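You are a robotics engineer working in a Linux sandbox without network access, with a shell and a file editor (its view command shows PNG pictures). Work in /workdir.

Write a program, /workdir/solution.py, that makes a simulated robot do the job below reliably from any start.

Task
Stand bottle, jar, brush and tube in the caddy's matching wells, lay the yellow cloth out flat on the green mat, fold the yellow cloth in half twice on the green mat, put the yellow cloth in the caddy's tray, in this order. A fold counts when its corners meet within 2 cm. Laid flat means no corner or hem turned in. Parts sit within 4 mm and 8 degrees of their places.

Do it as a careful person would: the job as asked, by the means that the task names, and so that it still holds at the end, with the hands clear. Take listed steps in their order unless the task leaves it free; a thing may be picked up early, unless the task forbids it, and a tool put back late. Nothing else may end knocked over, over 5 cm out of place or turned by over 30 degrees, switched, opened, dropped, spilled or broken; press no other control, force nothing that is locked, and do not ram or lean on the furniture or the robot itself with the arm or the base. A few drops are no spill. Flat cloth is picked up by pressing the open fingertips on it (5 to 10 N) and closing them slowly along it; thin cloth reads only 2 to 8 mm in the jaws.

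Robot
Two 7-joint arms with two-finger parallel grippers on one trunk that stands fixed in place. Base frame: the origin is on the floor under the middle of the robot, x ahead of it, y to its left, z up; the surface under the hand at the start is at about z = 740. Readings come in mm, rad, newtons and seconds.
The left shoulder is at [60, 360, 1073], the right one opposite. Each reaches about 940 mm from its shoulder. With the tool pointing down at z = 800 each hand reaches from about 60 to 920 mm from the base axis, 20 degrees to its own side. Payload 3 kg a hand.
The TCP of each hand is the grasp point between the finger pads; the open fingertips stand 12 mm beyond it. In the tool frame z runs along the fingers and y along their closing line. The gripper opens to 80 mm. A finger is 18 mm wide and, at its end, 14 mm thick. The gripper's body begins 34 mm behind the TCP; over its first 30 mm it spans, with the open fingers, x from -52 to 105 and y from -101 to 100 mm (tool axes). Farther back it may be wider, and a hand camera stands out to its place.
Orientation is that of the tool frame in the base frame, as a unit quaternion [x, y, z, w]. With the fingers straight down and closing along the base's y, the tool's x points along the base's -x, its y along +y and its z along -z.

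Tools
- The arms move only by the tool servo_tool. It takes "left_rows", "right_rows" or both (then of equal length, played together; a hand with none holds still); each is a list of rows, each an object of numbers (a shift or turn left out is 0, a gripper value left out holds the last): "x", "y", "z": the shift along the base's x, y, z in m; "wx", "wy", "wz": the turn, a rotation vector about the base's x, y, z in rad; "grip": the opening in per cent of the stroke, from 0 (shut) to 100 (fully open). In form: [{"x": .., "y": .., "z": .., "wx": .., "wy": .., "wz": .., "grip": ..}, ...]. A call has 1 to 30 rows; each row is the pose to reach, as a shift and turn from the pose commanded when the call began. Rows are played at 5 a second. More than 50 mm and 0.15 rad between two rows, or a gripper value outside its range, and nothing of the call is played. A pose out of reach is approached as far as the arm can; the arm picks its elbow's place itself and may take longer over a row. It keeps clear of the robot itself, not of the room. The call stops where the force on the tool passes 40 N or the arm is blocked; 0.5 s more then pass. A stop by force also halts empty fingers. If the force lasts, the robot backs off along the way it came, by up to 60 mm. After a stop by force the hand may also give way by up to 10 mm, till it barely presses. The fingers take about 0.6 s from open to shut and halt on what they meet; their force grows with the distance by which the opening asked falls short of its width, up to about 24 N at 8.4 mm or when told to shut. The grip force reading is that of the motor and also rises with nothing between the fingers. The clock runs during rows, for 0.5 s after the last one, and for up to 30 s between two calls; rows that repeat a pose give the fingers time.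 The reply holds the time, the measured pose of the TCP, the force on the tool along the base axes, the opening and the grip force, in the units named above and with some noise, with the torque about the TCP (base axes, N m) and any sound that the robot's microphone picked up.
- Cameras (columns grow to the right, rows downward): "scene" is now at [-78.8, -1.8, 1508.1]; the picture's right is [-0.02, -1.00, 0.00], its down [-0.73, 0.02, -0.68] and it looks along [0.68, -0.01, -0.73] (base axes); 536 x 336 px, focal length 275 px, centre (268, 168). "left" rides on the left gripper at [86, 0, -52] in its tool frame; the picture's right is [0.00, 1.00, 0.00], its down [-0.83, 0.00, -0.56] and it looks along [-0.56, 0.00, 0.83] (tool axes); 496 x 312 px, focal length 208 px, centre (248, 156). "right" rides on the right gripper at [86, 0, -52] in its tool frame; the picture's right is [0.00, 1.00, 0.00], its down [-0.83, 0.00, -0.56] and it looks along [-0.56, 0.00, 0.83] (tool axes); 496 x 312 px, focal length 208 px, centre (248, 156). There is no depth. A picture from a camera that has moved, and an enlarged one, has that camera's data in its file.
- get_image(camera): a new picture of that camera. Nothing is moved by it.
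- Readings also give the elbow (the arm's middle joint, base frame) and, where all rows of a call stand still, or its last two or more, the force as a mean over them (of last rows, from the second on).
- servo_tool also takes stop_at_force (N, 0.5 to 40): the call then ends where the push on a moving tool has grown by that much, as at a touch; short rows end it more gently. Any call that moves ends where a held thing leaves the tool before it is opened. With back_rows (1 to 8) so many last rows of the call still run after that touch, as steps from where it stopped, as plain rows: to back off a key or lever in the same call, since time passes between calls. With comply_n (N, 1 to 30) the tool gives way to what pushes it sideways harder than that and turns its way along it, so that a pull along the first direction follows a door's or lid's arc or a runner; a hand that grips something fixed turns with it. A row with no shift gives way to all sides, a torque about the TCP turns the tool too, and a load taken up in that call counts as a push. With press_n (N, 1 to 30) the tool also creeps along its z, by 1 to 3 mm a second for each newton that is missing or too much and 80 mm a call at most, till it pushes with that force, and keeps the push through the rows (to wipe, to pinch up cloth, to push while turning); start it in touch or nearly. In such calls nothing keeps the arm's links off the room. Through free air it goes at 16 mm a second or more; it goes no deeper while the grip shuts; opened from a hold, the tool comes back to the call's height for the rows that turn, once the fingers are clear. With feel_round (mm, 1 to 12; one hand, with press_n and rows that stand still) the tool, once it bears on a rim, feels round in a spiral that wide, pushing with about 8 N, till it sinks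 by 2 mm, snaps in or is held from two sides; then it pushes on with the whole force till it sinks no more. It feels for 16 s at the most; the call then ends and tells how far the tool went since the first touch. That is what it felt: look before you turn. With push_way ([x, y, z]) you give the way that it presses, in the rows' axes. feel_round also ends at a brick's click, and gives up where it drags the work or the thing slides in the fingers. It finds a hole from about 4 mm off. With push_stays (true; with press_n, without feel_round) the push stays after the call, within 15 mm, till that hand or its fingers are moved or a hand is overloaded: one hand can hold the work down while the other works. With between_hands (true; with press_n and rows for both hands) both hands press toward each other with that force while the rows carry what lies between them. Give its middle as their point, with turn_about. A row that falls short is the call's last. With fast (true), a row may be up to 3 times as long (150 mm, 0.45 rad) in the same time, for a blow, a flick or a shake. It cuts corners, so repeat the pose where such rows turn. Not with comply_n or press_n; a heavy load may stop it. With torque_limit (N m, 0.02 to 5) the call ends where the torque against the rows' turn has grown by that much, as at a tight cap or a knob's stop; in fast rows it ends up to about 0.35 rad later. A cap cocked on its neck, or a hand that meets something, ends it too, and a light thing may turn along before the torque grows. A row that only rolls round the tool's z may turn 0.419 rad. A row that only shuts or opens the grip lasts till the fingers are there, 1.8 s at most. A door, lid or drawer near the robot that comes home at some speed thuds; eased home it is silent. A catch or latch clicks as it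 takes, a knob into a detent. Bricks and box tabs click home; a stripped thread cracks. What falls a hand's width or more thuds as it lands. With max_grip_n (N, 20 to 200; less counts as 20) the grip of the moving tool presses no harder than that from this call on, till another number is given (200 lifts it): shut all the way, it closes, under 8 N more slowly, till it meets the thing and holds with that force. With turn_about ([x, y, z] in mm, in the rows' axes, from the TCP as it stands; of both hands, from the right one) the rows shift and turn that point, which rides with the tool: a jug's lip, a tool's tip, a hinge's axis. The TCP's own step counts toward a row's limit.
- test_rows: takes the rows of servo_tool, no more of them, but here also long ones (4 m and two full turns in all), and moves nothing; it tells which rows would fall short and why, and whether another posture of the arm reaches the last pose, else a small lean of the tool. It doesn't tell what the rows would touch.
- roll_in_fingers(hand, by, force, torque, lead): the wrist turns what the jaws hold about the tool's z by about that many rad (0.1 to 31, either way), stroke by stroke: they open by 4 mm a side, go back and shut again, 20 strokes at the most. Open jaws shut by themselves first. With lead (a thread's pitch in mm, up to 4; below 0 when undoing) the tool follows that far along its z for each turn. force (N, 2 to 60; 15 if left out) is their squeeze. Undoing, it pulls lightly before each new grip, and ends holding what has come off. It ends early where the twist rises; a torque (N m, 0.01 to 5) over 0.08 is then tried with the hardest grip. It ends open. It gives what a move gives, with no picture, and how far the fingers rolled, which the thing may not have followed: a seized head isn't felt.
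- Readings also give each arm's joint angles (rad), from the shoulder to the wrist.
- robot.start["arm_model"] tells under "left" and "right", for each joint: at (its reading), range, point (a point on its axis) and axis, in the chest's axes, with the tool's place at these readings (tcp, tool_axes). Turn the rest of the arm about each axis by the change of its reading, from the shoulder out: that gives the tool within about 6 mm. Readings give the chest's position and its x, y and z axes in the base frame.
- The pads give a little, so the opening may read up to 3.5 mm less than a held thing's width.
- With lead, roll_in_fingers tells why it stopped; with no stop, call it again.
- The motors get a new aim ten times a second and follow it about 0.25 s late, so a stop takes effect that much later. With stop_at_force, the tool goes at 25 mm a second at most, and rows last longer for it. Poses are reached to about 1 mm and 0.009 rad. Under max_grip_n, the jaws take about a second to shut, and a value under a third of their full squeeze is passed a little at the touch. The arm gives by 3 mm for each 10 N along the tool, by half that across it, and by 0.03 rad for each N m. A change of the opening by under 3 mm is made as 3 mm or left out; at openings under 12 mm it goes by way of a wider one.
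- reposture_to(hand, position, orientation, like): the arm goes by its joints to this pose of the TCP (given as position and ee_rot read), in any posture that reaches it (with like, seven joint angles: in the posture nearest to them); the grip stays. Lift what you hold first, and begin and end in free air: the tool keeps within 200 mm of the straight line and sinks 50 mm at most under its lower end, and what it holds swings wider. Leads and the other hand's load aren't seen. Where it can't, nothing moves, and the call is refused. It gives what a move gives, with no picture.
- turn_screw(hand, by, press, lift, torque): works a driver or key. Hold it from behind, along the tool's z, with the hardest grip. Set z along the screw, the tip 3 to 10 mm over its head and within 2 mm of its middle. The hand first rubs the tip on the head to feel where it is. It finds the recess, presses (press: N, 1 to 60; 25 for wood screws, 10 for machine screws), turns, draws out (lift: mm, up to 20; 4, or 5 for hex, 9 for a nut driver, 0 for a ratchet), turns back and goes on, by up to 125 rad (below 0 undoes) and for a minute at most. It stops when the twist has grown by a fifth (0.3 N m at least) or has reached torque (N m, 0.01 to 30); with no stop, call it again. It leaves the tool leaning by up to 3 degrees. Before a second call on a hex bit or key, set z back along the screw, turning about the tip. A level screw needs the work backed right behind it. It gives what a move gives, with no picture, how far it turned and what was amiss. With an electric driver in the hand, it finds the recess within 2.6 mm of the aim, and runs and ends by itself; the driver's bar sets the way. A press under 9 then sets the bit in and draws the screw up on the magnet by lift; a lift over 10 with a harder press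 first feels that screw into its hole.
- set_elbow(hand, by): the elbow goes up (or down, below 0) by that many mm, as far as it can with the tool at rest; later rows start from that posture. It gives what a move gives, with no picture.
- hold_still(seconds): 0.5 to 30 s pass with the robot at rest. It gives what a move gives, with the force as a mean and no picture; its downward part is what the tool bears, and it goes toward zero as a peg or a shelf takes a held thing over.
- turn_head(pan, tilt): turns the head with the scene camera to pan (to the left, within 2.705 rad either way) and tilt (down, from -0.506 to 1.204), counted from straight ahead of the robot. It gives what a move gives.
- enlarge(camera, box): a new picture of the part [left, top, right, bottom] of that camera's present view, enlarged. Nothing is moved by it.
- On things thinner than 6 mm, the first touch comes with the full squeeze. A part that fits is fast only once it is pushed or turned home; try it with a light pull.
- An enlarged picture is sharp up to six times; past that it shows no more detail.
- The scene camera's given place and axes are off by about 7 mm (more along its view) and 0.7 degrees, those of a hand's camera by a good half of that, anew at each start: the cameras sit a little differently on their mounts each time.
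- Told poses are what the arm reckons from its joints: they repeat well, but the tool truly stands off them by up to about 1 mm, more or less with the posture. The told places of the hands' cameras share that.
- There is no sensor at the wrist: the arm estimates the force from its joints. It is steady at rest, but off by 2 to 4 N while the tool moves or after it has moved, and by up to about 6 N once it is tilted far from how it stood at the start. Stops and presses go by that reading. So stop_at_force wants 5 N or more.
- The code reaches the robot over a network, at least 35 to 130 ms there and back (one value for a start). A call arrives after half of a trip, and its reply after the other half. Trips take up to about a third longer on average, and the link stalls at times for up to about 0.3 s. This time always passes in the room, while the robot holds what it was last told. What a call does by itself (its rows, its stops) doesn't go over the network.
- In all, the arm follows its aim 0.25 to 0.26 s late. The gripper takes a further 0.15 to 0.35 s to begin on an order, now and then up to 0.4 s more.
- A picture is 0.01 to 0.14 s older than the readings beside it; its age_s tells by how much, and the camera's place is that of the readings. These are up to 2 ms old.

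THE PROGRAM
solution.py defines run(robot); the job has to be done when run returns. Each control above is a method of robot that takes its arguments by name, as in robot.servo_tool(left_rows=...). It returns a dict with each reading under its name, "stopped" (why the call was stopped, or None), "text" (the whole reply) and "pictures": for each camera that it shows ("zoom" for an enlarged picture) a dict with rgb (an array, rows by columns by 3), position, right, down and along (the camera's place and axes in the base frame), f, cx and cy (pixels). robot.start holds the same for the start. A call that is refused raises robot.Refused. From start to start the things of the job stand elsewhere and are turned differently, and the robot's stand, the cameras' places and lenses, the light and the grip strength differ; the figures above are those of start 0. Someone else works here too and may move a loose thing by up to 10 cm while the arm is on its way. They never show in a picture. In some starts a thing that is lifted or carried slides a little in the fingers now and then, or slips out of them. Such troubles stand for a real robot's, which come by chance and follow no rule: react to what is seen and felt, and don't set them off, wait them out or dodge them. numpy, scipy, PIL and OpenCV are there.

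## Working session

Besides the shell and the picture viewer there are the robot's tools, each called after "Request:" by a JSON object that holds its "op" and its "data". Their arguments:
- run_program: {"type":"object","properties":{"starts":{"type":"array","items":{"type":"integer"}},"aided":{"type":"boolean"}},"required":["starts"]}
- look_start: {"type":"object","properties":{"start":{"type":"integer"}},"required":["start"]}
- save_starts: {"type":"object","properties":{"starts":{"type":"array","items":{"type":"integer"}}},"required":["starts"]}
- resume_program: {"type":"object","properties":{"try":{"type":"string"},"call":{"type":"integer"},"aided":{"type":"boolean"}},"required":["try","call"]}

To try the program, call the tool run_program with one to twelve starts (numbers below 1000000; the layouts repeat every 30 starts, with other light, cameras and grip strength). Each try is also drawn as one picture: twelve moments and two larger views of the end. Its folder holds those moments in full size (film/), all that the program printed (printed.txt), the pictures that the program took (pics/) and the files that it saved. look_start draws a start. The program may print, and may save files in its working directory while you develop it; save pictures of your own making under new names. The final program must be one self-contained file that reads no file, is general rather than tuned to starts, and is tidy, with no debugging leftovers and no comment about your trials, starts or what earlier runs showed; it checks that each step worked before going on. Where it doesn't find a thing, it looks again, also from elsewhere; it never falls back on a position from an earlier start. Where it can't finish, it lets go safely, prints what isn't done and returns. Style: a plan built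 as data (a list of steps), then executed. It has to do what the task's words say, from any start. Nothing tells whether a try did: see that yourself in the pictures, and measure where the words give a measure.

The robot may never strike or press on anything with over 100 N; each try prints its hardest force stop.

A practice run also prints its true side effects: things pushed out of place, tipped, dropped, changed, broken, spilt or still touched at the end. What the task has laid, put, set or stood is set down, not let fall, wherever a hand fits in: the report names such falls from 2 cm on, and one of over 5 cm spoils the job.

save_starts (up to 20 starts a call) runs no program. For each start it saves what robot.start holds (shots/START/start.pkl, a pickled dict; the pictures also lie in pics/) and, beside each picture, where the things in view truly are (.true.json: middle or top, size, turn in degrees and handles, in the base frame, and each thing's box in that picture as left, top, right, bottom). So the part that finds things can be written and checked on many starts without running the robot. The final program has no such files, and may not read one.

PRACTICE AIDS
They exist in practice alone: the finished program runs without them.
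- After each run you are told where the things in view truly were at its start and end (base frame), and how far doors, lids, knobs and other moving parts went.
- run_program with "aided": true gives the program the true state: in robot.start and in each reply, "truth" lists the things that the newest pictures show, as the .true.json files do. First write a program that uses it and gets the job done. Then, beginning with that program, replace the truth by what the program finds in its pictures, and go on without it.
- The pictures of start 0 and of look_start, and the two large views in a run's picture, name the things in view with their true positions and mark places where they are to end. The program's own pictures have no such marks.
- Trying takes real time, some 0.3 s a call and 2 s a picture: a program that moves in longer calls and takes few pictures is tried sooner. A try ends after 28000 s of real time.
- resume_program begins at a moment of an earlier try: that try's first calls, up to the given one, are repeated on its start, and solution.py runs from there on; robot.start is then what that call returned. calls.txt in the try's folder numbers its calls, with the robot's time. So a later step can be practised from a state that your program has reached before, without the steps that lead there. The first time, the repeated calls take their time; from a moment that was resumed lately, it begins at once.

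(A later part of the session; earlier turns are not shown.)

```bash
cd /workdir && cat src/20_see.py src/30_items.py
```

```text
# ---------------------------------------------------------------- the things and how they look

# A tone is the middle and the spread of the three figures of View.tones.
GREEN = (-0.95, -0.55, -0.18), (0.8, 0.17, 0.15)
SLATE = (-0.45, -0.06, 0.08), (0.25, 0.04, 0.04)
BLUE = (-1.0, -0.4, 0.48), (0.6, 0.15, 0.13)
MILKY = (-0.4, -0.02, 0.03), (0.4, 0.05, 0.04)
RED = (-1.45, 0.9, 0.02), (0.6, 0.28, 0.15)
BRISTLE = (-1.7, 0.15, -0.1), (0.6, 0.12, 0.12)
AMBER = (-1.4, 0.25, -0.22), (0.45, 0.11, 0.13)
CHARCOAL = (-1.15, -0.03, 0.07), (0.4, 0.05, 0.06)
PALE_BLUE = (-0.75, -0.29, 0.16), (0.45, 0.08, 0.07)
WHITE = (0.1, -0.01, 0.03), (0.3, 0.05, 0.05)

FLOOR, RIM = 4.0, 22.0
TRAY_HALF = 108.5
ROUND = np.linspace(0, 2 * np.pi, 48, endpoint=False)


@dataclass(frozen=True)
class Item:
    """A round thing that stands upright. Heights count from its foot; its well is given in the tray's frame."""
    name: str
    parts: tuple        # (lower height, upper height, radius, tone), from the foot up
    grip_height: float
    grip_width: tuple
    well: tuple
    well_radius: float

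    @property
    def height(self):
        return self.parts[-1][1]

    @property
    def radius(self):
        return max(part[2] for part in self.parts)


BOTTLE = Item("bottle", ((0, 61, 18.0, MILKY), (72, 88, 10.3, BLUE)), 59, (30, 39), (-83.0, 145.0), 21.6)
JAR = Item("jar", ((0, 32, 21.5, AMBER), (32, 43, 22.0, CHARCOAL)), 40, (38, 47), (-19.2, 145.0), 25.7)
BRUSH = Item("brush", ((0, 36, 13.8, RED), (58, 77, 12.0, BRISTLE)), 47, (14, 31), (41.6, 145.0), 17.7)
TUBE = Item("tube", ((0, 56, 10.7, PALE_BLUE), (56, 69, 11.0, WHITE)), 57, (16, 25), (90.6, 145.0), 14.3)
ITEMS = (BOTTLE, JAR, BRUSH, TUBE)


def circle(centre, radius):
    return np.asarray(centre, float) + radius * np.stack([np.cos(ROUND), np.sin(ROUND), 0 * ROUND], -1)[:, :len(centre)]


def best_cell(score):
    """The column and row of the highest score, and that score."""
    row, column = np.unravel_index(np.argmax(score), score.shape)
    return (column, row), float(score[row, column])


def find_mat(view):
    """The frame of the mat, with u along its length to the robot's right, and its half length and width."""
    grid = Grid(Frame(np.array([700.0, 0.0]), 0.0), 800, 2.0)
    green = ndimage.binary_opening(view.sample(view.likeness(GREEN), grid.points(0)) > 0.1, np.ones((3, 3)))
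    patch = largest_patch(ndimage.binary_closing(green, np.ones((5, 5))))
    if patch.sum() * grid.cell ** 2 < 1e5:
        raise Setback("the green mat is not in sight")
    middle, size, degrees = cv2.minAreaRect(np.argwhere(patch)[:, ::-1].astype(np.float32))
    angle = np.radians(degrees) + (np.pi / 2 if size[1] > size[0] else 0)
    return Frame(grid.place(middle), angle % np.pi - np.pi), np.sort(size)[::-1] * grid.cell / 2


def spot_caddy(view, near):
    """Roughly where the caddy's grey floor shows."""
    grid = Grid(Frame(near, 0.0), 750, 5.0)
    cell, _ = best_cell(cv2.blur(view.sample(view.likeness(SLATE), grid.points(FLOOR)), (35, 35)))
    return grid.place(cell)


def rim_lines(view, grid):
    """Thin light lines at the height of the caddy's rims."""
    points = grid.points(RIM)
    light = view.sample(np.ascontiguousarray(view.tones[..., 0]), points)
    lines = cv2.GaussianBlur(light, (0, 0), 0.6 / grid.cell) - cv2.GaussianBlur(light, (0, 0), 2.5 / grid.cell)
    return np.tanh(lines / 0.12) * ndimage.binary_erosion(view.shows(points), iterations=int(3 / grid.cell))


def caddy_rims():
    side = np.linspace(-TRAY_HALF, TRAY_HALF, 48)
    edges = [np.c_[side, np.full(48, sign * TRAY_HALF)] for sign in (-1, 1)]
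    return np.vstack(edges + [edge[:, ::-1] for edge in edges] + [circle(i.well, i.well_radius) for i in ITEMS])


def turned(points, angle):
    return points @ np.array([[np.cos(angle), np.sin(angle)], [-np.sin(angle), np.cos(angle)]])


def line_strength(lines, grid, points):
    cells = (points - grid.steps[0]) / grid.cell
    return ndimage.map_coordinates(lines, [cells[:, 1], cells[:, 0]], order=1).mean()


def climb(score, start, steps):
    simplex = np.vstack([start, start + np.diag(steps)])
    result = optimize.minimize(lambda x: -score(x), start, method="Nelder-Mead",
                               options={"initial_simplex": simplex, "xatol": 0.002, "fatol": 1e-4})
    return result.x, -result.fun


def find_caddy(view, near):
    """The frame of the caddy's tray, with v towards the wells."""
    grid, rims = Grid(Frame(near, 0.0), 400, 1.0), caddy_rims()
    lines = rim_lines(view, grid)
    broad = cv2.resize(cv2.GaussianBlur(np.maximum(lines, 0), (0, 0), 1.5), (267, 267), interpolation=cv2.INTER_AREA)
    broad -= cv2.GaussianBlur(broad, (0, 0), 3)
    guesses = []
    for angle in np.radians(np.arange(0, 360, 1.5)):
        kernel = np.zeros((141, 141), np.float32)
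        cells = np.round(turned(rims, angle) / 3 + 70).astype(int)
        np.add.at(kernel, (cells[:, 1], cells[:, 0]), 1.0)
        cell, score = best_cell(cv2.filter2D(broad, -1, kernel, borderType=cv2.BORDER_CONSTANT))
        guesses.append((score, 3.0 * cell[0] - 399, 3.0 * cell[1] - 399, angle))
    fits = [climb(lambda x: line_strength(lines, grid, turned(rims, x[2]) + x[:2]), np.array(guess[1:]), [1.5, 1.5, 0.01])
            for guess in sorted(guesses)[-6:]]
    (u, v, angle), strength = max(fits, key=lambda fit: fit[1])
    log("caddy", u, v, angle, strength)  #D
    if strength < 0.17:
        raise Setback("the caddy is not in sight")
    return Frame(grid.frame.at(u, v), wrapped(angle))


def find_well(view, item, caddy, standing):
    """The middle of the item's well, from the rims around it that the standing items leave in sight."""
    for other, foot in standing.items():
        view.hide(np.vstack([circle(foot + h * UP, radius + 1) for *ends, radius, _ in other.parts for h in ends]))
    grid = Grid(Frame(caddy.at(*item.well), caddy.angle), 130, 0.5)
    lines = rim_lines(view, grid)
    rims = caddy_rims() - item.well
    rims = rims[np.linalg.norm(rims, axis=1) < 105]
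    shown = view.shows(grid.frame.at(*rims.T[:, None], RIM)).mean()
    start = max((np.array([u, v, 0.0]) for u in range(-8, 9) for v in range(-8, 9)),
                key=lambda x: line_strength(lines, grid, rims + x[:2]))
    fit, strength = climb(lambda x: line_strength(lines, grid, turned(rims, x[2]) + x[:2]), start, [0.5, 0.5, 0.01])
    log("well", item.name, fit, strength, shown)  #D
    if strength < 0.25 * shown:
        raise Setback(f"the well of the {item.name} is not where it was")
    return grid.frame.at(*fit[:2], FLOOR)


def spot_item(view, item, near, half, foot=FLOOR):
    """Where the item's tones show best, each at its height, and how well they fit there."""
    grid = Grid(Frame(near, 0.0), half, 2.0)
    fit = 1.0
    for low, high, radius, tone in item.parts:
        likeness = view.likeness(tone) * (1 - view.hidden)
        if high == item.height:
            disc = cv2.getStructuringElement(cv2.MORPH_ELLIPSE, (2 * int(radius / 2.4) + 1,) * 2).astype(np.float32)
            fit = fit * cv2.filter2D(view.sample(likeness, grid.points(foot + high)), -1, disc / disc.sum())
        else:
            points = grid.points(foot)
            facing = (view.position - points) * [1, 1, 0]
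            facing /= np.linalg.norm(facing, axis=-1, keepdims=True) + 1e-6
            sides = [facing * np.cos(a) + np.cross(UP, facing) * np.sin(a) for a in (-0.7, 0, 0.7)]
            fit = fit * np.mean([view.sample(likeness, points + radius * side + height * UP)
                                 for side in sides for height in np.linspace(low + 5, high - 5, 5)], 0)
    cell, score = best_cell(fit)
    return grid.place(cell, foot), np.sqrt(max(score, 0))


def item_outline(item, foot, eye):
    """Points on the edges that the item shows to the eye, and the way across each edge."""
    facing = heading(eye - foot)
    points, normals = [], []
    for low, high, radius, tone in item.parts:
        graze = np.arccos(min(radius / max(apart(eye, foot), 1.0), 1.0))
        spots = [(facing + side * graze, h) for side in (-1, 1) for h in np.linspace(low + 2, high - 2, (high - low) // 3)]
        if low == 0:
            spots += [(facing + a, 0) for a in np.linspace(-graze, graze, 14)]
        if high == item.height and tone is not BRISTLE:
            spots += [(a, high) for a in ROUND[::2]]
        normals += [towards(a) for a, _ in spots]
        points += [radius * towards(a) + h * UP for a, h in spots]
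    return foot + np.array(points), np.array(normals)


def fit_item(view, item, foot):
    """The item's foot, to a fraction of a millimetre, from a guess that is right to a few."""
    points, normals = item_outline(item, foot, view.position)
    span = max(0.8, 1.1 * np.linalg.norm(view.position - foot) / view.focal)
    grid = Grid(Frame(np.zeros(2), 0.0), 6, 0.4)
    shifts = grid.points(-TABLE).reshape(-1, 1, 3)
    inner, outer = (view.sample(view.tones, points + shifts + side * span * normals) for side in (-1, 1))
    contrast = np.sqrt(np.linalg.norm((inner - outer) * [1, 2, 2], axis=-1)) * view.shows(points + shifts)
    cell, _ = best_cell(ndimage.gaussian_filter(contrast.mean(1).reshape(len(grid.steps), -1), 1.0))
    return foot + grid.place(cell, -TABLE)


# ---------------------------------------------------------------- the workplace

def hand_points(p, opening):
    """Points on the gripper's body, camera and fingers in a pose."""
    bar = [(x, y) for x in (-32, 0, 32) for y in np.linspace(-101, 101, 15)]
    stalk = [(x, y) for x in np.linspace(-52, 105, 13) for y in (-22, 0, 22)]
    body = [(x, y, z) for x, y in bar + stalk for z in (-34, -49, -64, -85)]
    fingers = [(x, side * (opening / 2 + y), z) for x in (-9, 9) for side in (-1, 1)
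               for y, z in ((0, FINGERTIP), (14, FINGERTIP), (17, -10), (24, -30))]
    return p[:3] + rotation(p).apply(body), p[:3] + rotation(p).apply(fingers)


def clearance(points, standing):
    """How far the points keep from the items, given as {item: foot}."""
    gaps = [np.maximum(np.linalg.norm(points[:, :2] - foot[:2], axis=1) - radius - 0.5,
                       points[:, 2] - foot[2] - min(high + 8, item.height)).min()
            for item, foot in standing.items() for _, high, radius, _ in item.parts]
    return min(gaps, default=np.inf)


class Bench:
    """The robot at its table, with what it has last seen there."""

    def __init__(self, robot):
        self.arms = Arms(robot)
        self.cameras = Cameras(self.arms)
        self.mat = self.mat_half = self.caddy = None
        self.standing = {}

    def park(self, *hands):
        """Raises the open hands and takes them aside."""
        paths = {}
        for hand in hands:
            raised = self.arms.pose(hand)
            raised[2] = max(raised[2], TABLE + 150)
            paths[hand] = [raised, pose(PARKING[hand], 0.0)]
        self.arms.move(paths, opening={hand: STROKE for hand in hands})

    def travel(self, targets, openings=None):
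        """Takes empty hands to their poses, over all that stands on the table."""
        paths = {}
        for hand, target in targets.items():
            start, end = self.arms.pose(hand), target.copy()
            if apart(start, end) > 60 or abs(start[5] - end[5]) > 0.5:
                start[2], end[2] = max(start[2], TABLE + 120), max(end[2], TABLE + 120)
            else:
                start[2] = max(start[2], min(end[2], TABLE + 60))
            paths[hand] = [start, end, target]
        self.arms.move(paths, opening=openings or {hand: STROKE for hand in targets}, dwell=1)

    def nearest_yaw(self, hand, point, yaw, period=2 * np.pi):
        choices = yaw_choices(hand, point, yaw, period)
        if not choices:
            raise Setback(f"the {hand} wrist cannot turn that far")
        return min(choices, key=lambda y: abs(y - self.arms.yaw[hand]))

    def look_round(self):
        """Finds the mat and the caddy, first from the head and then from the hands."""
        self.park(*HANDS)
        for pan in (None, -0.4, 0.4, 0.0):
            if pan is not None:
                self.arms.robot.turn_head(pan=pan, tilt=0.8)
            scene = self.cameras.look("scene")
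            try:
                self.mat, self.mat_half = find_mat(scene)
                break
            except Setback:
                continue
        else:
            raise Setback("the green mat is not in sight")
        self._calibrate(RIGHT, self.mat.at(-50, -150, 360), self.mat.angle + np.pi / 2)
        self.survey_mat()
        self.park(RIGHT)
        near = spot_caddy(scene, self.mat.origin)
        self._calibrate(LEFT, level(near, TABLE + 270) - 50 * self.mat.u, self.mat.angle)
        self.caddy = find_caddy(self.cameras.look(LEFT), near)

    def _calibrate(self, hand, point, yaw):
        for turn in (0.0, 0.6, -0.6, 1.2):
            self.travel({hand: pose(point, yaw + turn)})
            try:
                return self.cameras.calibrate(hand)
            except Setback:
                continue
        raise Setback(f"the {hand} camera does not show the finger pads clearly")

    def survey_mat(self):
        self.travel({RIGHT: pose(self.mat.at(-50, -150, 360), self.mat.angle + np.pi / 2)})
        self.mat, self.mat_half = find_mat(self.cameras.look(RIGHT))
        log("mat", self.mat.origin, np.degrees(self.mat.angle), self.mat_half)  #D

    def survey_caddy(self):
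        """Finds the caddy and all items anew; looks from further sides while one of them is missing."""
        found = {}
        for turn in (0.0, -np.pi / 2, np.pi / 2, -np.pi):
            yaw = self.nearest_yaw(LEFT, self.caddy.origin, self.caddy.angle + turn)
            self.travel({LEFT: pose(self.caddy.at(0, 35, 260) - 70 * towards(yaw), yaw)})
            view = self.cameras.look(LEFT)
            try:
                self.caddy = find_caddy(view, self.caddy.origin)
            except Setback:
                continue
            for item in ITEMS:
                foot, score = spot_item(view, item, self.caddy.origin, 300)
                log(" spot", item.name, self.caddy.local(foot), score)  #D
                if score > max(0.33, found.get(item, (None, 0))[1]):
                    found[item] = foot, score
            if len(found) == len(ITEMS):
                break
        self.standing = {item: foot for item, (foot, _) in found.items()}


# ---------------------------------------------------------------- standing the items in their wells

class Stowing:
    """Moves the items from where they stand into their wells, with the left hand."""

    def __init__(self, bench):
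        self.bench, self.arms, self.cameras = bench, bench.arms, bench.cameras

    def well_of(self, item):
        return self.bench.caddy.at(*item.well, FLOOR)

    def stand(self, item):
        self.bench.survey_caddy()
        if item not in self.bench.standing:
            raise Setback(f"the {item.name} is not seen standing anywhere")
        others = {other: foot for other, foot in self.bench.standing.items() if other is not item}
        foot = self.bench.standing[item]
        if apart(foot, self.well_of(item)) > 9:
            attitude = self._attitude(item, foot, others)
            foot = self._inspect(item, foot, attitude)
            self._pick(item, foot, attitude)
            self._carry(item, foot, attitude, others)
            self._seat(item, attitude, others)

    def check(self, item):
        self.bench.survey_caddy()
        if item not in self.bench.standing or apart(self.bench.standing[item], self.well_of(item)) > 9:
            raise Setback(f"the {item.name} does not stand in its well")

    @staticmethod
    def _opening(item):
        return 2 * item.radius + 20

    @staticmethod
    def _grip(item, foot, attitude):
        return np.r_[foot + item.grip_height * UP, attitude]

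    def _attitude(self, item, foot, others):
        """The turn and lean of the hand that keep it clear of the other items, at both ends of the way."""
        well = self.well_of(item)
        ranked = []
        for yaw in yaw_choices(LEFT, well, self.bench.caddy.angle, np.pi / 12):
            for lean in (0.0, 0.26, -0.26, 0.45, -0.45):
                attitude = pose(well, yaw, lean, yaw)[3:]
                gaps = []
                for place in (foot, well):
                    body, fingers = hand_points(self._grip(item, place, attitude), self._opening(item))
                    gaps += [clearance(np.vstack([body, fingers]), others), body[:, 2].min() - TABLE - RIM,
                             clearance(body, {item: place}) + 8]
                if within_reach(LEFT, self._grip(item, foot, attitude)):
                    ranked.append((min(*gaps, 10) - 4 * abs(lean) - 0.7 * abs(yaw - self.bench.caddy.angle), attitude))
        if not ranked or max(rank for rank, _ in ranked) < -1:
            raise Setback(f"there is no room to grip the {item.name}")
        log("attitude", item.name, *max(ranked, key=lambda entry: entry[0]))  #D
        return max(ranked, key=lambda entry: entry[0])[1]

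    def _inspect(self, item, near, attitude):
        """Hovers over the item and measures its place; follows it if it has been moved."""
        for _ in range(3):
            self.bench.travel({LEFT: np.r_[level(near, TABLE + 122), attitude]})
            view = self.cameras.look(LEFT)
            foot, score = spot_item(view, item, near, 130)
            log(" hover", item.name, foot - near, score)  #D
            if score < 0.3 or apart(foot, near) > 15:
                raise Setback(f"the {item.name} is no longer where it stood")
            foot = fit_item(view, item, foot)
            log(" fit", foot, true(item.name))  #D
            return foot

    def _pick(self, item, foot, attitude):
        grip = self._grip(item, foot, attitude)
        self.arms.move({LEFT: [np.r_[level(foot, TABLE + 122), attitude], grip]}, step=25,
                       opening={LEFT: self._opening(item)})
        self.arms.jaws({LEFT: [0, 0]})
        log(" grip", self.arms.width(LEFT), self.arms.squeeze(LEFT))  #D
        if not item.grip_width[0] < self.arms.width(LEFT) < item.grip_width[1]:
            raise Setback(f"the jaws did not close on the {item.name}")

    def _carry(self, item, foot, attitude, others):
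        """Carries the item just over the rims, round the others where they are in the way."""
        start, end = (level(place, TABLE + RIM + 7) for place in (foot, self.well_of(item)))
        body, fingers = hand_points(self._grip(item, start, attitude), 2 * item.radius)
        load = np.vstack([body[::4], fingers, circle(start, item.radius)]) - start

        def is_free(way):
            places = [a + t * (b - a) for a, b in zip(way, way[1:]) for t in np.linspace(0, 1, 16)]
            return clearance(np.vstack([load + place for place in places]), others) > 7

        detours = [level(self.bench.caddy.at(u, v), start[2]) for u in range(-90, 91, 15) for v in range(-60, 106, 15)]
        ways = [[start, end]] + [[start, via, end] for via in sorted(detours, key=lambda p: apart(start, p) + apart(p, end))]
        way = next(filter(is_free, ways), [start + 75 * UP, end + 75 * UP, end])
        log(" way", np.array(way))  #D
        self.arms.move({LEFT: [self._grip(item, place, attitude) for place in way]}, step=25, gently=True)

    def _seat(self, item, attitude, others):
        view = self.cameras.look(LEFT)
        log(" carried", self.arms.position(LEFT), true(item.name))  #D
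        well = find_well(view, item, self.bench.caddy, {**others, item: self.arms.position(LEFT) - item.grip_height * UP})
        self.arms.move({LEFT: self._grip(item, level(well, TABLE + RIM + 5), attitude)}, step=15)
        stop = self.arms.move({LEFT: self._grip(item, well - 4 * UP, attitude)}, step=5, stop_at_force=6, may_stop=True)
        log(" down", self.arms.position(LEFT)[2] - TABLE - FLOOR - item.grip_height, self.arms.force(LEFT), stop)  #D
        self.arms.jaws({LEFT: self.arms.width(LEFT) + 16})
        self.arms.move({LEFT: np.r_[level(well, TABLE + 122), attitude]}, step=25)
```

```bash
cd /workdir; cat dev/x_cloth.py dev/dbg.py dev/ids.py dev/build.sh dev/sum.py dev/vs.py dev/off.py dev/arms.py dev/ik.py
```

```text
def recover(f):
    a=f.arms; m=f.bench.mat
    hs=[h for h in HANDS if a.holds(h)]
    for h in HANDS:
        if h not in hs: f.held.pop(h,None)
    try:
        if len(hs)==1:
            o=[h for h in HANDS if h not in hs]; a.jaws({o[0]:80})
            if a.position(hs[0])[2]<TABLE+100: a.jaws({hs[0]:60}); hs=[]
            else: f.bench.park(*o); f.carry({hs[0]:[m.at(-230,40,330),m.at(-170,-40,50)]})
        elif hs:
            f.carry(f.abreast(m,-150,min(f.span(),220),[(40,200),(-60,45)]))
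    except Setback as e: log('  recover',e)
    a.jaws({h:60 for h in HANDS}); f.held={}
    f.bench.park(*HANDS)
def run(robot):
    sid=start_id(robot); robot=Spy(robot); b=Bench(robot); b.look_round()
    globals().update({'SHAKE':sid in(0,9,1,8)})
    f=Folding(b); m=b.mat; stage=0
    for k in range(4):
        try:
            f.spread(); sil=f.survey(); c=f.corners_of(sil)
            if sil.area<75000: raise Setback('not flat')
            log('FLAT',b.arms.readings['time']); stage=1
            f.fold_once(c); c=f.corners_of(f.survey()); log('FOLD1',b.arms.readings['time'])
            f.fold_again(c); c=f.corners_of(f.survey()); log('FOLD2',b.arms.readings['time'])
            return
        except Setback as e:
            log('SETBACK',b.arms.readings['time'],str(e)[:70],sys.exc_info()[2].tb_next and [fr.name for fr in __import__('traceback').extract_tb(sys.exc_info()[2])][1:4]); b.cameras.look('scene'); true_cloth(m,'setback')
            if stage: return
            recover(f)
import pickle, os, sys
LOG=open('log.txt','w'); SHOTS=[]; DBG={'truth':None,'n':0}
def log(*a): print(*[np.round(x,1).tolist() if isinstance(x,np.ndarray) else round(float(x),2) if isinstance(x,(float,np.floating)) else x for x in a],file=LOG,flush=True)
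CALLS=open('trace.txt','w')
def trace(arms,rows,options):
    R=arms.readings
    print(R['time'],len(next(iter(rows.values()))),options or '',*[f"{h[0]} {R[h+'_position']} F{R[h+'_wrist_force']} w{R[h+'_gripper_width']} g{R[h+'_grip_force']}" for h in rows],R['stopped'] or '',file=CALLS,flush=True)
    if R['stopped']: log('STOP',R['time'],R['stopped'][:90])
    elif 'short' in R['text']: log('TEXT',R['time'],[l for l in R['text'].splitlines() if 'short' in l][0][:250])
def keep(arms,camera,view):
    DBG['n']+=1; os.makedirs('views',exist_ok=True)
    pickle.dump(dict(rgb=view.rgb.astype(np.uint8),hidden=view.hidden>0,position=view.position,right=view.axes[0],down=view.axes[1],along=view.axes[2],f=view.focal,cx=view.centre[0],cy=view.centre[1],white=view.white,cam=camera,truth=DBG['truth'],
        state={k:v for k,v in arms.readings.items() if k not in('pictures','text','arm_model')}),open('views/%03d.pkl'%DBG['n'],'wb'))
class Spy:
    def __init__(s,r): s._r=r; s.start=r.start; s.Refused=r.Refused; DBG['truth']=r.start.get('truth')
    def __getattr__(s,k):
        f=getattr(s._r,k)
        def g(**a):
            rep=f(**a)
            if k in('get_image','enlarge'): DBG['truth']=rep.get('truth')
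            return rep
        return g
def true(name):
    t=_true(name)
    return t if t is None or 'cloth' in name or 'tray' in name else {k:t[k] for k in('centre','tilt','yaw')}
def _true(name):
    for t in DBG['truth'] or []:
        if name in t['name']: return t
def true_cloth(mat,tag=''):
    t=true('yellow cloth')
    if t: c=np.array(t['own_corners']); log('  TRUE',tag,'#%d'%DBG['n'],np.c_[mat.local(c),c[:,2]-740].round().astype(int).tolist(),t['lies_open'],t['top_z']-740); return c
def save(name,im): cv2.imwrite(name+'.png',np.clip(im,0,255).astype(np.uint8)[...,::-1] if im.ndim==3 else np.clip(im,0,255).astype(np.uint8))
START_IDS={0: [585.0, 352.9, 978.2], 1: [481.4, 411.8, 1045.0], 2: [598.9, 338.4, 1065.6], 3: [446.6, 369.8, 985.5], 4: [490.5, 294.4, 1006.5], 5: [586.3, 349.4, 1040.2], 6: [480.7, 376.1, 1026.0], 7: [480.0, 356.9, 1032.9], 8: [535.5, 429.5, 1051.9], 9: [604.3, 323.3, 1044.1], 10: [500.8, 327.9, 984.5], 11: [557.1, 351.9, 982.6], 12: [441.1, 320.3, 1015.2], 13: [517.9, 369.7, 993.3], 14: [476.4, 287.7, 993.5], 15: [552.0, 344.5, 977.7], 16: [514.3, 330.8, 980.6], 17: [405.3, 385.8, 988.7], 18: [403.0, 373.0, 1002.2], 19: [424.9, 347.3, 1074.9], 20: [570.3, 311.1, 1069.3], 21: [526.7, 315.1, 982.2], 22: [454.4, 286.9, 1023.4], 23: [580.3, 281.9, 1049.3], 24: [464.9, 459.1, 1073.5], 25: [564.3, 280.7, 1031.9], 26: [560.1, 354.2, 1043.9], 27: [552.9, 361.3, 1013.4], 28: [482.7, 271.2, 976.4], 29: [552.5, 318.1, 1010.6]}
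def start_id(robot):
    return min(START_IDS,key=lambda k:np.linalg.norm(np.array(START_IDS[k])-robot.start['left_position']))
#!/bin/bash
# dev/build.sh [extra.py]: dev build (with logging);  dev/build.sh final : clean build
cd /workdir
if [ "$1" = final ]; then cat src/*.py | grep -v '#D$' > solution.py
else cat src/*.py dev/dbg.py dev/ids.py "$@" > solution.py; fi
python -m py_compile solution.py
# dev/sum.py RUN [starts]: one line per attempt
import sys,re,glob,ast
run=sys.argv[1]
dirs=[f'/workdir/runs/{run}_start{s}' for s in sys.argv[2:]] or sorted(glob.glob(f'/workdir/runs/{run}_*'),key=lambda d:int(re.findall(r'start(\d+)',d)[0]))
for d in dirs:
    print('==',d.split('_',1)[1]); o=[]; last=''
    for l in open(d+'/log.txt'):
        w=l.split()
        if l.startswith(' pinch'): o.append(w[1][0].upper()+('%.0f'%float(w[-3]) if w[-1]=='OK' else 'x')+('!' if w[-1]=='OK' and float(w[-2])<12 else ''))
        elif l.startswith(' stretch'): o.append('s%.0f'%float(w[2]))
        elif 'TRUE curtain' in l: c=ast.literal_eval(l[l.index('[['):l.index(']]')+2]); o.append('c'+str(sorted(p[2] for p in c)[:2]).replace(' ','')+w[2])
        elif 'TRUE survey' in l: o.append('open'+w[-2]+w[2])
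        elif l.startswith(('SETBACK','FLAT','FOLD','DONE','  recover')): print('  ',*o,'|',re.sub(r"[',]",'',l.strip().replace('SETBACK ',''))[:125]); o=[]
    if o: print('  ',*o)
# dev/vs.py RUN cols width tag[:ortho half] start...   -> tiles of the views with this tag in log
import sys,re; sys.path.insert(0,'/workdir/dev')
from off import *
run,cols,w,tag=sys.argv[1],int(sys.argv[2]),int(sys.argv[3]),sys.argv[4]
tag,*o=tag.split(':'); ims=[]
dirs=[f'/workdir/runs/{run}_start{s}' for s in sys.argv[5:]] or sorted(glob.glob(f'/workdir/runs/{run}_*'),key=lambda d:int(re.findall(r'start(\d+)',d)[0]))
for d in dirs:
    L=open(d+'/log.txt').read(); mm=re.findall(r'^mat \[([-\d.]+), ([-\d.]+)',L,re.M); mo=np.array(mm[-1],float) if mm else np.array([827,-191.])
    for t,n in re.findall(r'TRUE (%s) #(\d+)'%tag,L):
        v=load(d+'/views/%03d.pkl'%int(n)); im=v.rgb
        if o:
            c=Frame(mo,-np.pi/4).at(*map(float,o[1:3])) if len(o)>1 else np.array(true(v,'yellow cloth')['centre'])
            im=v.sample(v.rgb,Grid(Frame(c,-np.pi/4),float(o[0]),2*float(o[0])/w).points(2))[::-1]*1.25
        im=np.ascontiguousarray(np.clip(im,0,255).astype(np.uint8)); cv2.putText(im,f"{d.split('start')[1]} {t} {n}",(4,16),0,.55,(255,0,255),2); ims.append(im)
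tile(ims,cols,w=w); print(len(ims))
# offline helpers: from off import *
import glob,pickle,os,sys
_src=''.join(open(f).read() for f in sorted(glob.glob('/workdir/src/*.py')))
exec(_src)
np.set_printoptions(precision=1,suppress=True,linewidth=170)
def log(*a): pass
def load(f,white=None):
    p=pickle.load(open(f,'rb')); v=View(p,0,p.get('white',white)); v.hidden=p['hidden'].astype(np.float32); v.truth=p['truth']; v.state=p['state']; v.cam=p['cam']; return v
def true(v,name):
    for t in v.truth or []:
        if name in t['name']: return t
def save(name,im): cv2.imwrite('/workdir/tmp/'+name+'.png',np.clip(im,0,255).astype(np.uint8)[...,::-1] if im.ndim==3 else np.clip(im,0,255).astype(np.uint8))
def tile(ims,cols,name='s',w=None):
    ims=[np.dstack([i]*3) if i.ndim==2 else i for i in ims]
    if w: ims=[cv2.resize(np.float32(i),(w,int(w*i.shape[0]/i.shape[1])),interpolation=cv2.INTER_AREA if w<i.shape[1] else cv2.INTER_CUBIC) for i in ims]
    H=max(i.shape[0] for i in ims); W=max(i.shape[1] for i in ims); out=np.zeros((H*-(-len(ims)//cols),W*cols,3))
    for k,i in enumerate(ims): out[k//cols*H:k//cols*H+i.shape[0],k%cols*W:k%cols*W+i.shape[1]]=i
    save(name,out)
import sys; sys.path.insert(0,'/workdir/dev')
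from ik import fk,ik,AM
import numpy as np
def parts(h,q):
    X,R,P,A=fk(h,np.array(q),True); z=R[:,2]
    J7=X-207*z; W=P[4]+A[4]*((P[5]-P[4])@A[4]); E=P[3]
    seg=lambda a,b:np.linspace(a,b,12)
    return dict(fore=seg(E,W-60*A[4]),bulgeP=seg(W+70*A[5],W+70*A[5]-150*A[4]),bulgeM=seg(W-70*A[5],W-70*A[5]-150*A[4]),wrist=seg(W,J7),tool=seg(J7-50*z,X-100*z),bar=seg(X-65*z-75*R[:,1],X-65*z+75*R[:,1]),cam=seg(X-60*z,X-60*z+90*R[:,0]))
def dists(ql,qr):
    L,R=parts('left',ql),parts('right',qr)
    return sorted((round(float(np.linalg.norm(a[:,None]-b,axis=2).min())),i,j) for i,a in L.items() for j,b in R.items())
if __name__=='__main__':
    from off import load,glob
    for s,k in [(s,-1) for s in (0,12,14,9,8,10)]+[(0,10),(12,12),(14,10),(9,10),(0,12)]:
        f=sorted(glob.glob(f'/workdir/runs/018_start{s}/views/*.pkl'))[k]; S=load(f).state
        print(s,k,S['left_position'],S['right_position'],dists(S['left_joint angles'],S['right_joint angles'])[:4])
import pickle,numpy as np,sys
from scipy.spatial.transform import Rotation as Rot
from scipy.optimize import least_squares
DOWN = Rot.from_quat([0, 1, 0, 0])
def rot_of(p): return Rot.from_rotvec([p[4], -p[3], 0]) * Rot.from_euler('z', p[5]) * DOWN
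def pose(xyz, yaw, tilt=0.0, toward=0.0): return np.r_[xyz, tilt*np.cos(toward), tilt*np.sin(toward), yaw]
AM=pickle.load(open('/workdir/shots/0/start.pkl','rb'))['arm_model']
def rv(a,t):
    K=np.array([[0,-a[2],a[1]],[a[2],0,-a[0]],[-a[1],a[0],0]]); return np.eye(3)+np.sin(t)*K+(1-np.cos(t))*K@K
def fk(h,q,full=False):
    m=AM[h]; R=np.eye(3); t=np.zeros(3); P=[];A=[]
    for i in range(7):
        a=np.array(m['axis'][i]); a=a/np.linalg.norm(a); p=np.array(m['point'][i])+[0,0,1073]
        P.append(R@p+t); A.append(R@a)
        Ri=rv(a,q[i]-m['at'][i]); t=t+R@(p-Ri@p); R=R@Ri
    X=R@(np.array(m['tcp'])+[0,0,1073])+t; Rt=R@np.array(m['tool_axes']).T
    return (X,Rt,np.array(P),np.array(A)) if full else (X,Rt)
def ik(h,p,q0,it=40):
    lim=np.array(AM[h]['range']); q=np.array(q0,float); Rg=rot_of(p).as_matrix(); mid=lim.mean(1); half=(lim[:,1]-lim[:,0])/2
    for _ in range(it):
        X,R,P,A=fk(h,q,True); e=np.r_[(p[:3]-X)/300,Rot.from_matrix(Rg@R.T).as_rotvec()]
        J=np.vstack([np.cross(A,X-P).T/300,A.T]); Ji=J.T@np.linalg.inv(J@J.T+1e-3*np.eye(6))
        g=-((q-mid)/half)**7*0.3
        dq=Ji@e+(np.eye(7)-np.linalg.pinv(J)@J)@g; dq*=min(1,0.2/np.abs(dq).max()); q=np.clip(q+dq,lim[:,0],lim[:,1])
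    X,R=fk(h,q); return q,np.linalg.norm(X-p[:3]),np.linalg.norm(Rot.from_matrix(Rg@R.T).as_rotvec()),np.min(np.r_[q-lim[:,0],lim[:,1]-q])
def follow(h,ways,q=None,n=8):
    if q is None: q=np.array(AM[h]['at'])
    p=pose(fk(h,AM[h]['at'])[0],0)
    for w in ways:
        for t in np.linspace(0,1,n+1)[1:]: q,e,er,m=ik(h,p+(w-p)*t,q,8)
        p=w
    return ik(h,p,q,30)
U=np.array([.7071,-.7071,0]); V=np.array([.7071,.7071,0]); Z=np.array([0,0,1.])
def M(u,v,z): return np.array([827,-191,740.])+u*U+v*V+[0,0,z]
if __name__=='__main__':
  for h,azs in (('left',(-30,-60,-90,-120,-150)),('right',(20,50,80,110,140))):
    for z in (180,300):
      for tilt in (45,60,75,90):
        out=[]
        for az in azs:
            a=np.radians(az); q,e,er,m=follow(h,[pose(M(-220,-20,z),a,np.radians(tilt),a)])
            out.append(f'{az}: {e:3.0f} {er:.2f} m{m:.2f}')
        print(h,z,tilt,' | '.join(out))
```

View /workdir/start0/pics/000_scene.png

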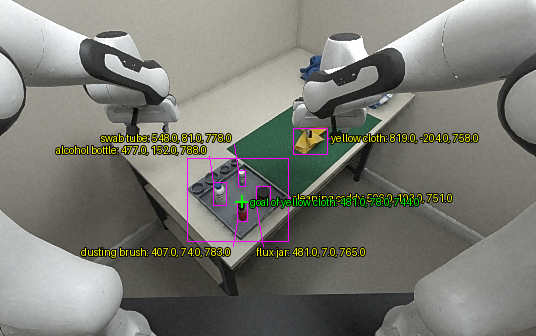

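```bash
cd /workdir && python dev/sum.py 019 && grep -A22 FLAT runs/019_start8/log.txt | cut -c1-200 && python dev/vs.py 019 4 400 'survey:200' 8 9 && nproc
```

```text
== start0
   open0.21#6 R2 L2 s315 c[110,156]#9 R2 | 90.9 an arm fell short of its aim [spread lay_flat raise_edge]
   | recover an arm fell short of its aim
   open0.39#13 R2 L2 s351 c[120,159]#16 R2 s225 open0.83#19 | 199.3 not flat None
   open0.83#21 R2 L3 s359 c[104,166]#24 Rx Rx R3 | 301.4 an arm fell short of its aim [spread lay_flat raise_edge]
   | recover an arm fell short of its aim
   open0.49#30 R2 | 343.4 an arm fell short of its aim [spread take_tip travel]
== start1
   open0.21#6 R2 L2 s314 c[109,152]#9 R2 s212 | 92.1 a place is beyond the reach of the right hand [spread lay_flat carry]
   open0.45#13 R2 L3 s285 c[128,244]#16 R2 s236 | 176.7 a place is beyond the reach of the right hand [spread lay_flat carry]
   open0.47#20 R2 L2 s343 c[97,160]#23 R2 s229 | 264.1 a place is beyond the reach of the right hand [spread lay_flat carry]
   open0.64#27 R2 L3 s366 c[106,155]#30 R2 s253 | 354.9 a place is beyond the reach of the right hand [spread lay_flat carry]
== start8
   open0.21#6 R3 L2 s321 c[100,171]#9 R2 s233 open0.95#12 | FLAT 117.5
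   L2 R2 s270 open0.51#18 | FOLD1 160.2
   L3 R4 | 186.3 a place is beyond the reach of the right hand [fold_again double carry]
== start9
   open0.21#6 R2 L2 s321 c[124,177]#9 Rx Rx | 108.1 stopped in row 3 (left hand): the force on the tool passed its limit a [spread take_tip travel]
   open0.53#14 R2 L2 s347 c[102,183]#17 Rx R2 | 217.3 an arm fell short of its aim [spread lay_flat raise_edge]
   | recover an arm fell short of its aim
   open0.34#22 Rx R2 L2 s316 c[125,133]#25 R2 s226 open0.95#28 | FLAT 342.4
   L2 R2 s263 open0.48#34 | FOLD1 385.8
   L3 R5 | 402.3 a place is beyond the reach of the left hand [fold_again raise_edge carry]
== start10
   open0.21#6 R2 L2 s299 c[104,152]#9 | 89.7 stopped in row 2 (right hand): the held thing left the tool; the comma [spread take_tip pinch]
   open0.37#13 R3 | 135.4 a tip of the cloth lies out of reach [spread take_tip]
   open0.19#16 R4 | 177.9 the cloth is not in sight [spread take_tip look]
   open0.17#19 R4 | 227.0 a tip of the cloth lies out of reach [spread take_tip]
== start11
   open0.21#6 R2 | 46.8 a tip of the cloth lies out of reach [spread take_tip]
   open0.22#9 R4 | 94.4 a tip of the cloth lies out of reach [spread take_tip]
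   open0.2#12 R4 L3 s245 c[116,211]#15 | 169.2 an arm fell short of its aim [spread take_tip travel]
   open0.42#17 R2 L4 s263 c[140,173]#20 | 237.6 stopped in row 5 (right hand): the force on the tool passed its limit  [spread take_tip travel]
== start12
   open0.21#6 R2 L3 s301 c[144,160]#9 R2 | 91.2 an arm fell short of its aim [spread lay_flat raise_edge]
   | recover an arm fell short of its aim
   open0.31#13 Rx R2 L4 s336 c[125,195]#16 | 170.0 stopped in row 5 (right hand): the force on the tool passed its limit  [spread take_tip travel]
   open0.39#19 Rx R3 | 221.6 a tip of the cloth lies out of reach [spread take_tip]
   open0.19#22 R2 | 264.9 a tip of the cloth lies out of reach [spread take_tip]
== start14
   open0.21#6 R2 | 49.3 a tip of the cloth lies out of reach [spread take_tip]
   open0.24#9 R2 | 109.2 stopped in row 2 (left hand): the held thing left the tool; the comman [spread take_tip pinch]
   open0.31#13 Rx R3 L3 s253 c[131,154]#16 R2 s214 | 213.1 an arm fell short of its aim [spread lay_flat carry]
   open0.55#20 Rx R2 L3 s338 c[136,149]#23 | 301.2 stopped in row 2 (right hand): the held thing left the tool; the comma [spread take_tip pinch]
FLAT 117.5
  TRUE take_edge #13 [[-297, -145, 5], [-9, -151, 7], [14, 135, 1], [-247, 103, 2]] 0.95 12.0
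  TRUE take_edge #14 [[-297, -145, 5], [-9, -151, 7], [14, 135, 1], [-247, 103, 2]] 0.95 12.0
 pinch left 131.6 [-283.0, -117.7] 36 z 13.6 w 2.2 43.4 OK
 pinch right 131.6 [-22.5, -127.4] 36 z 14.1 w 2.4 44.0 OK
STOP 136.3 stopped in row 7 (right hand): the force on the tool changed by as much as was asked; the 
 stretch 136.3 269.62
  TRUE hung #15 [[-285, -189, 276], [7, -192, 278], [12, -178, 33], [-265, -203, 42]] 0.07 302.0
  TRUE double #16 [[-285, -54, 43], [6, -57, 45], [13, -99, 1], [-275, -128, 10]] 0.49 69.0
 lower left [-276.3, -134.0] [-261.3, -90.0]
  TRUE double #17 [[-285, -54, 44], [6, -57, 45], [13, -99, 1], [-275, -128, 10]] 0.49 69.0
 lower right [11.5, -114.1] [-3.5, -70.1]
  TRUE survey #18 [[-274, -134, 5], [8, -119, 6], [14, -124, 1], [-272, -147, 5]] 0.51 21.0
 shape [[-277.0, -152.0], [14.0, -139.0], [24.0, 13.0], [-279.0, 5.0]] [291.0, 152.0, 303.0, 157.0] 6.56 9.53 456
FOLD1 160.2
  TRUE take_edge #19 [[-274, -134, 5], [8, -119, 6], [14, -124, 1], [-272, -147, 5]] 0.51 21.0
  TRUE take_edge #20 [[-274, -134, 5], [8, -119, 6], [14, -124, 1], [-272, -147, 5]] 0.51 21.0
 pinch left 175.7 [-247.1, -16.2] 40 z 16.4 w 2.9 44.5 OK
 pinch right 175.7 [-241.8, -131.1] 40 z 15.8 w 4.2 44.2 OK
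  TRUE hung #21 [[-145, -192, 274], [-181, -157, 44], [-155, -191, 33], [-133, -189, 271]] 0.08 304.0
SETBACK 186.3 a place is beyond the reach of the right hand ['fold_again', 'double', 'carry']
  TRUE setback #22 [[-145, -192, 274], [-181, -157, 44], [-155, -191, 33], [-133, -189, 271]] 0.08 304.0
8
2
```

View /workdir/tmp/s.png

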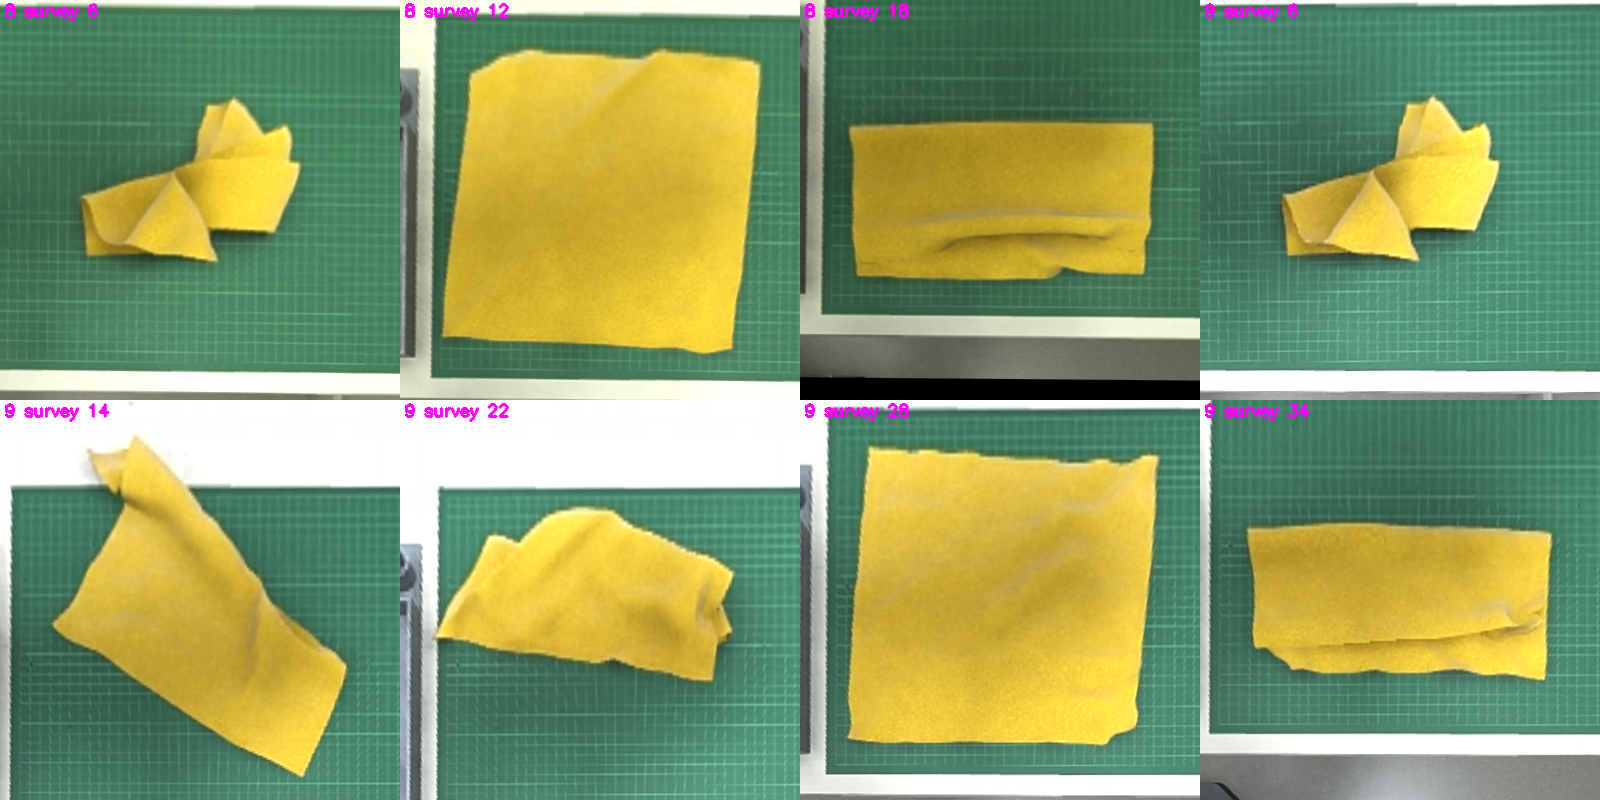

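```bash
cd /workdir && cat > dev/chain.py <<'EOF'
import numpy as np, cv2, sys
def sim(prof,L=262,n=16,damp=0.8,tau=0.07,mu=0.6,dt=0.002,T=None,drag=0.0):
    prof=np.array(prof,float); prof[:,1]-=10; l=L/n
    x=np.c_[np.full(n+1,prof[0,0]),prof[0,1]-l*np.arange(n+1)]; v=np.zeros_like(x); a=prof[0].copy(); b=a.copy(); out=[]; first=None
    for k in range(int((T or len(prof)*0.2+0.6)/dt)):
        t=k*dt; aim=np.array([np.interp(t/0.2,np.arange(len(prof)),prof[:,i]) for i in (0,1)])
        a+=(aim-a)*dt/tau; b+=(a-b)*dt/tau
        v[:,1]-=9810*dt; v*=1-damp*dt; p=x+v*dt; p[0]=b; pen=np.zeros(n+1)
        for it in range(25):
            for s in (0,1):
                i=np.arange(s,n,2); d=p[i+1]-p[i]; r=np.linalg.norm(d,axis=1,keepdims=True); c=d*(r-l)/r
                w=np.where(i==0,0,.5)[:,None]; p[i]+=w*c; p[i+1]-=(1-w)*c
            q=np.maximum(-p[:,1],0); pen+=q; p[:,1]+=q
        dx=p[:,0]-x[:,0]; p[:,0]-=np.sign(dx)*np.minimum(abs(dx),mu*pen)
        v=(p-x)/dt; x=p
        if first is None and x[-1,1]<0.5: d=x[-1]-x[-3]; first=(round(t,2),round(x[-1,0]),round(np.degrees(np.arctan2(d[0],-d[1]))),round(v[-1,0]))
        if k%50==0: out.append(x.copy())
    return out,first
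P={'B':[(-10,292),(35,292),(80,285),(45,235),(0,195),(-40,150),(-80,105),(-110,65),(-120,30)],
   'B2':[(-10,292),(35,292),(80,280),(40,205),(-10,150),(-60,105),(-100,65),(-120,30)],
   'C':[(-70,295),(5,295),(80,285),(40,200),(-20,145),(-70,100),(-110,60),(-120,30)],
   'D':[(-70,295),(10,295),(90,280),(70,180),(0,130),(-60,90),(-110,55),(-120,30)],
   'E':[(-40,295),(25,295),(90,280),(50,190),(0,140),(-60,90),(-110,55),(-120,30)]}
if __name__=='__main__':
  ims=[]
  for k,p in P.items():
    row=[]
    for damp,tau in ((0.8,0.05),(2.5,0.09)):
        out,first=sim(p,damp=damp,tau=tau); print(k,damp,tau,'contact t,v,angle,speed',first,'final hem',out[-1][-1].round())
        im=np.full((320,460,3),255,np.uint8)
        for j,x in enumerate(out): cv2.polylines(im,[np.int32(np.c_[x[:,0]+170,305-x[:,1]])],False,(255-12*j,40,12*j),1,cv2.LINE_AA)
        row.append(cv2.resize(im,(320,222),interpolation=cv2.INTER_AREA))
    ims.append(np.vstack(row))
  cv2.imwrite('/workdir/tmp/s.png',np.hstack(ims))
EOF
python dev/chain.py
```

```text
B 0.8 0.05 contact t,v,angle,speed (0.54, 85, 5, 470) final hem [75.  0.]
B 2.5 0.09 contact t,v,angle,speed (0.59, 57, -5, 339) final hem [63.  0.]
B2 0.8 0.05 contact t,v,angle,speed (0.5, 63, 0, 511) final hem [71.  0.]
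B2 2.5 0.09 contact t,v,angle,speed (0.55, 41, -7, 328) final hem [40.  0.]
C 0.8 0.05 contact t,v,angle,speed (0.51, 63, 3, 819) final hem [73.  0.]
C 2.5 0.09 contact t,v,angle,speed (0.56, 24, -11, 538) final hem [40.  0.]
D 0.8 0.05 contact t,v,angle,speed (0.49, 53, -4, 470) final hem [34.  0.]
D 2.5 0.09 contact t,v,angle,speed (0.55, 19, -13, 557) final hem [7. 0.]
E 0.8 0.05 contact t,v,angle,speed (0.49, 61, -1, 732) final hem [35.  0.]
E 2.5 0.09 contact t,v,angle,speed (0.55, 33, -11, 412) final hem [7. 0.]
```

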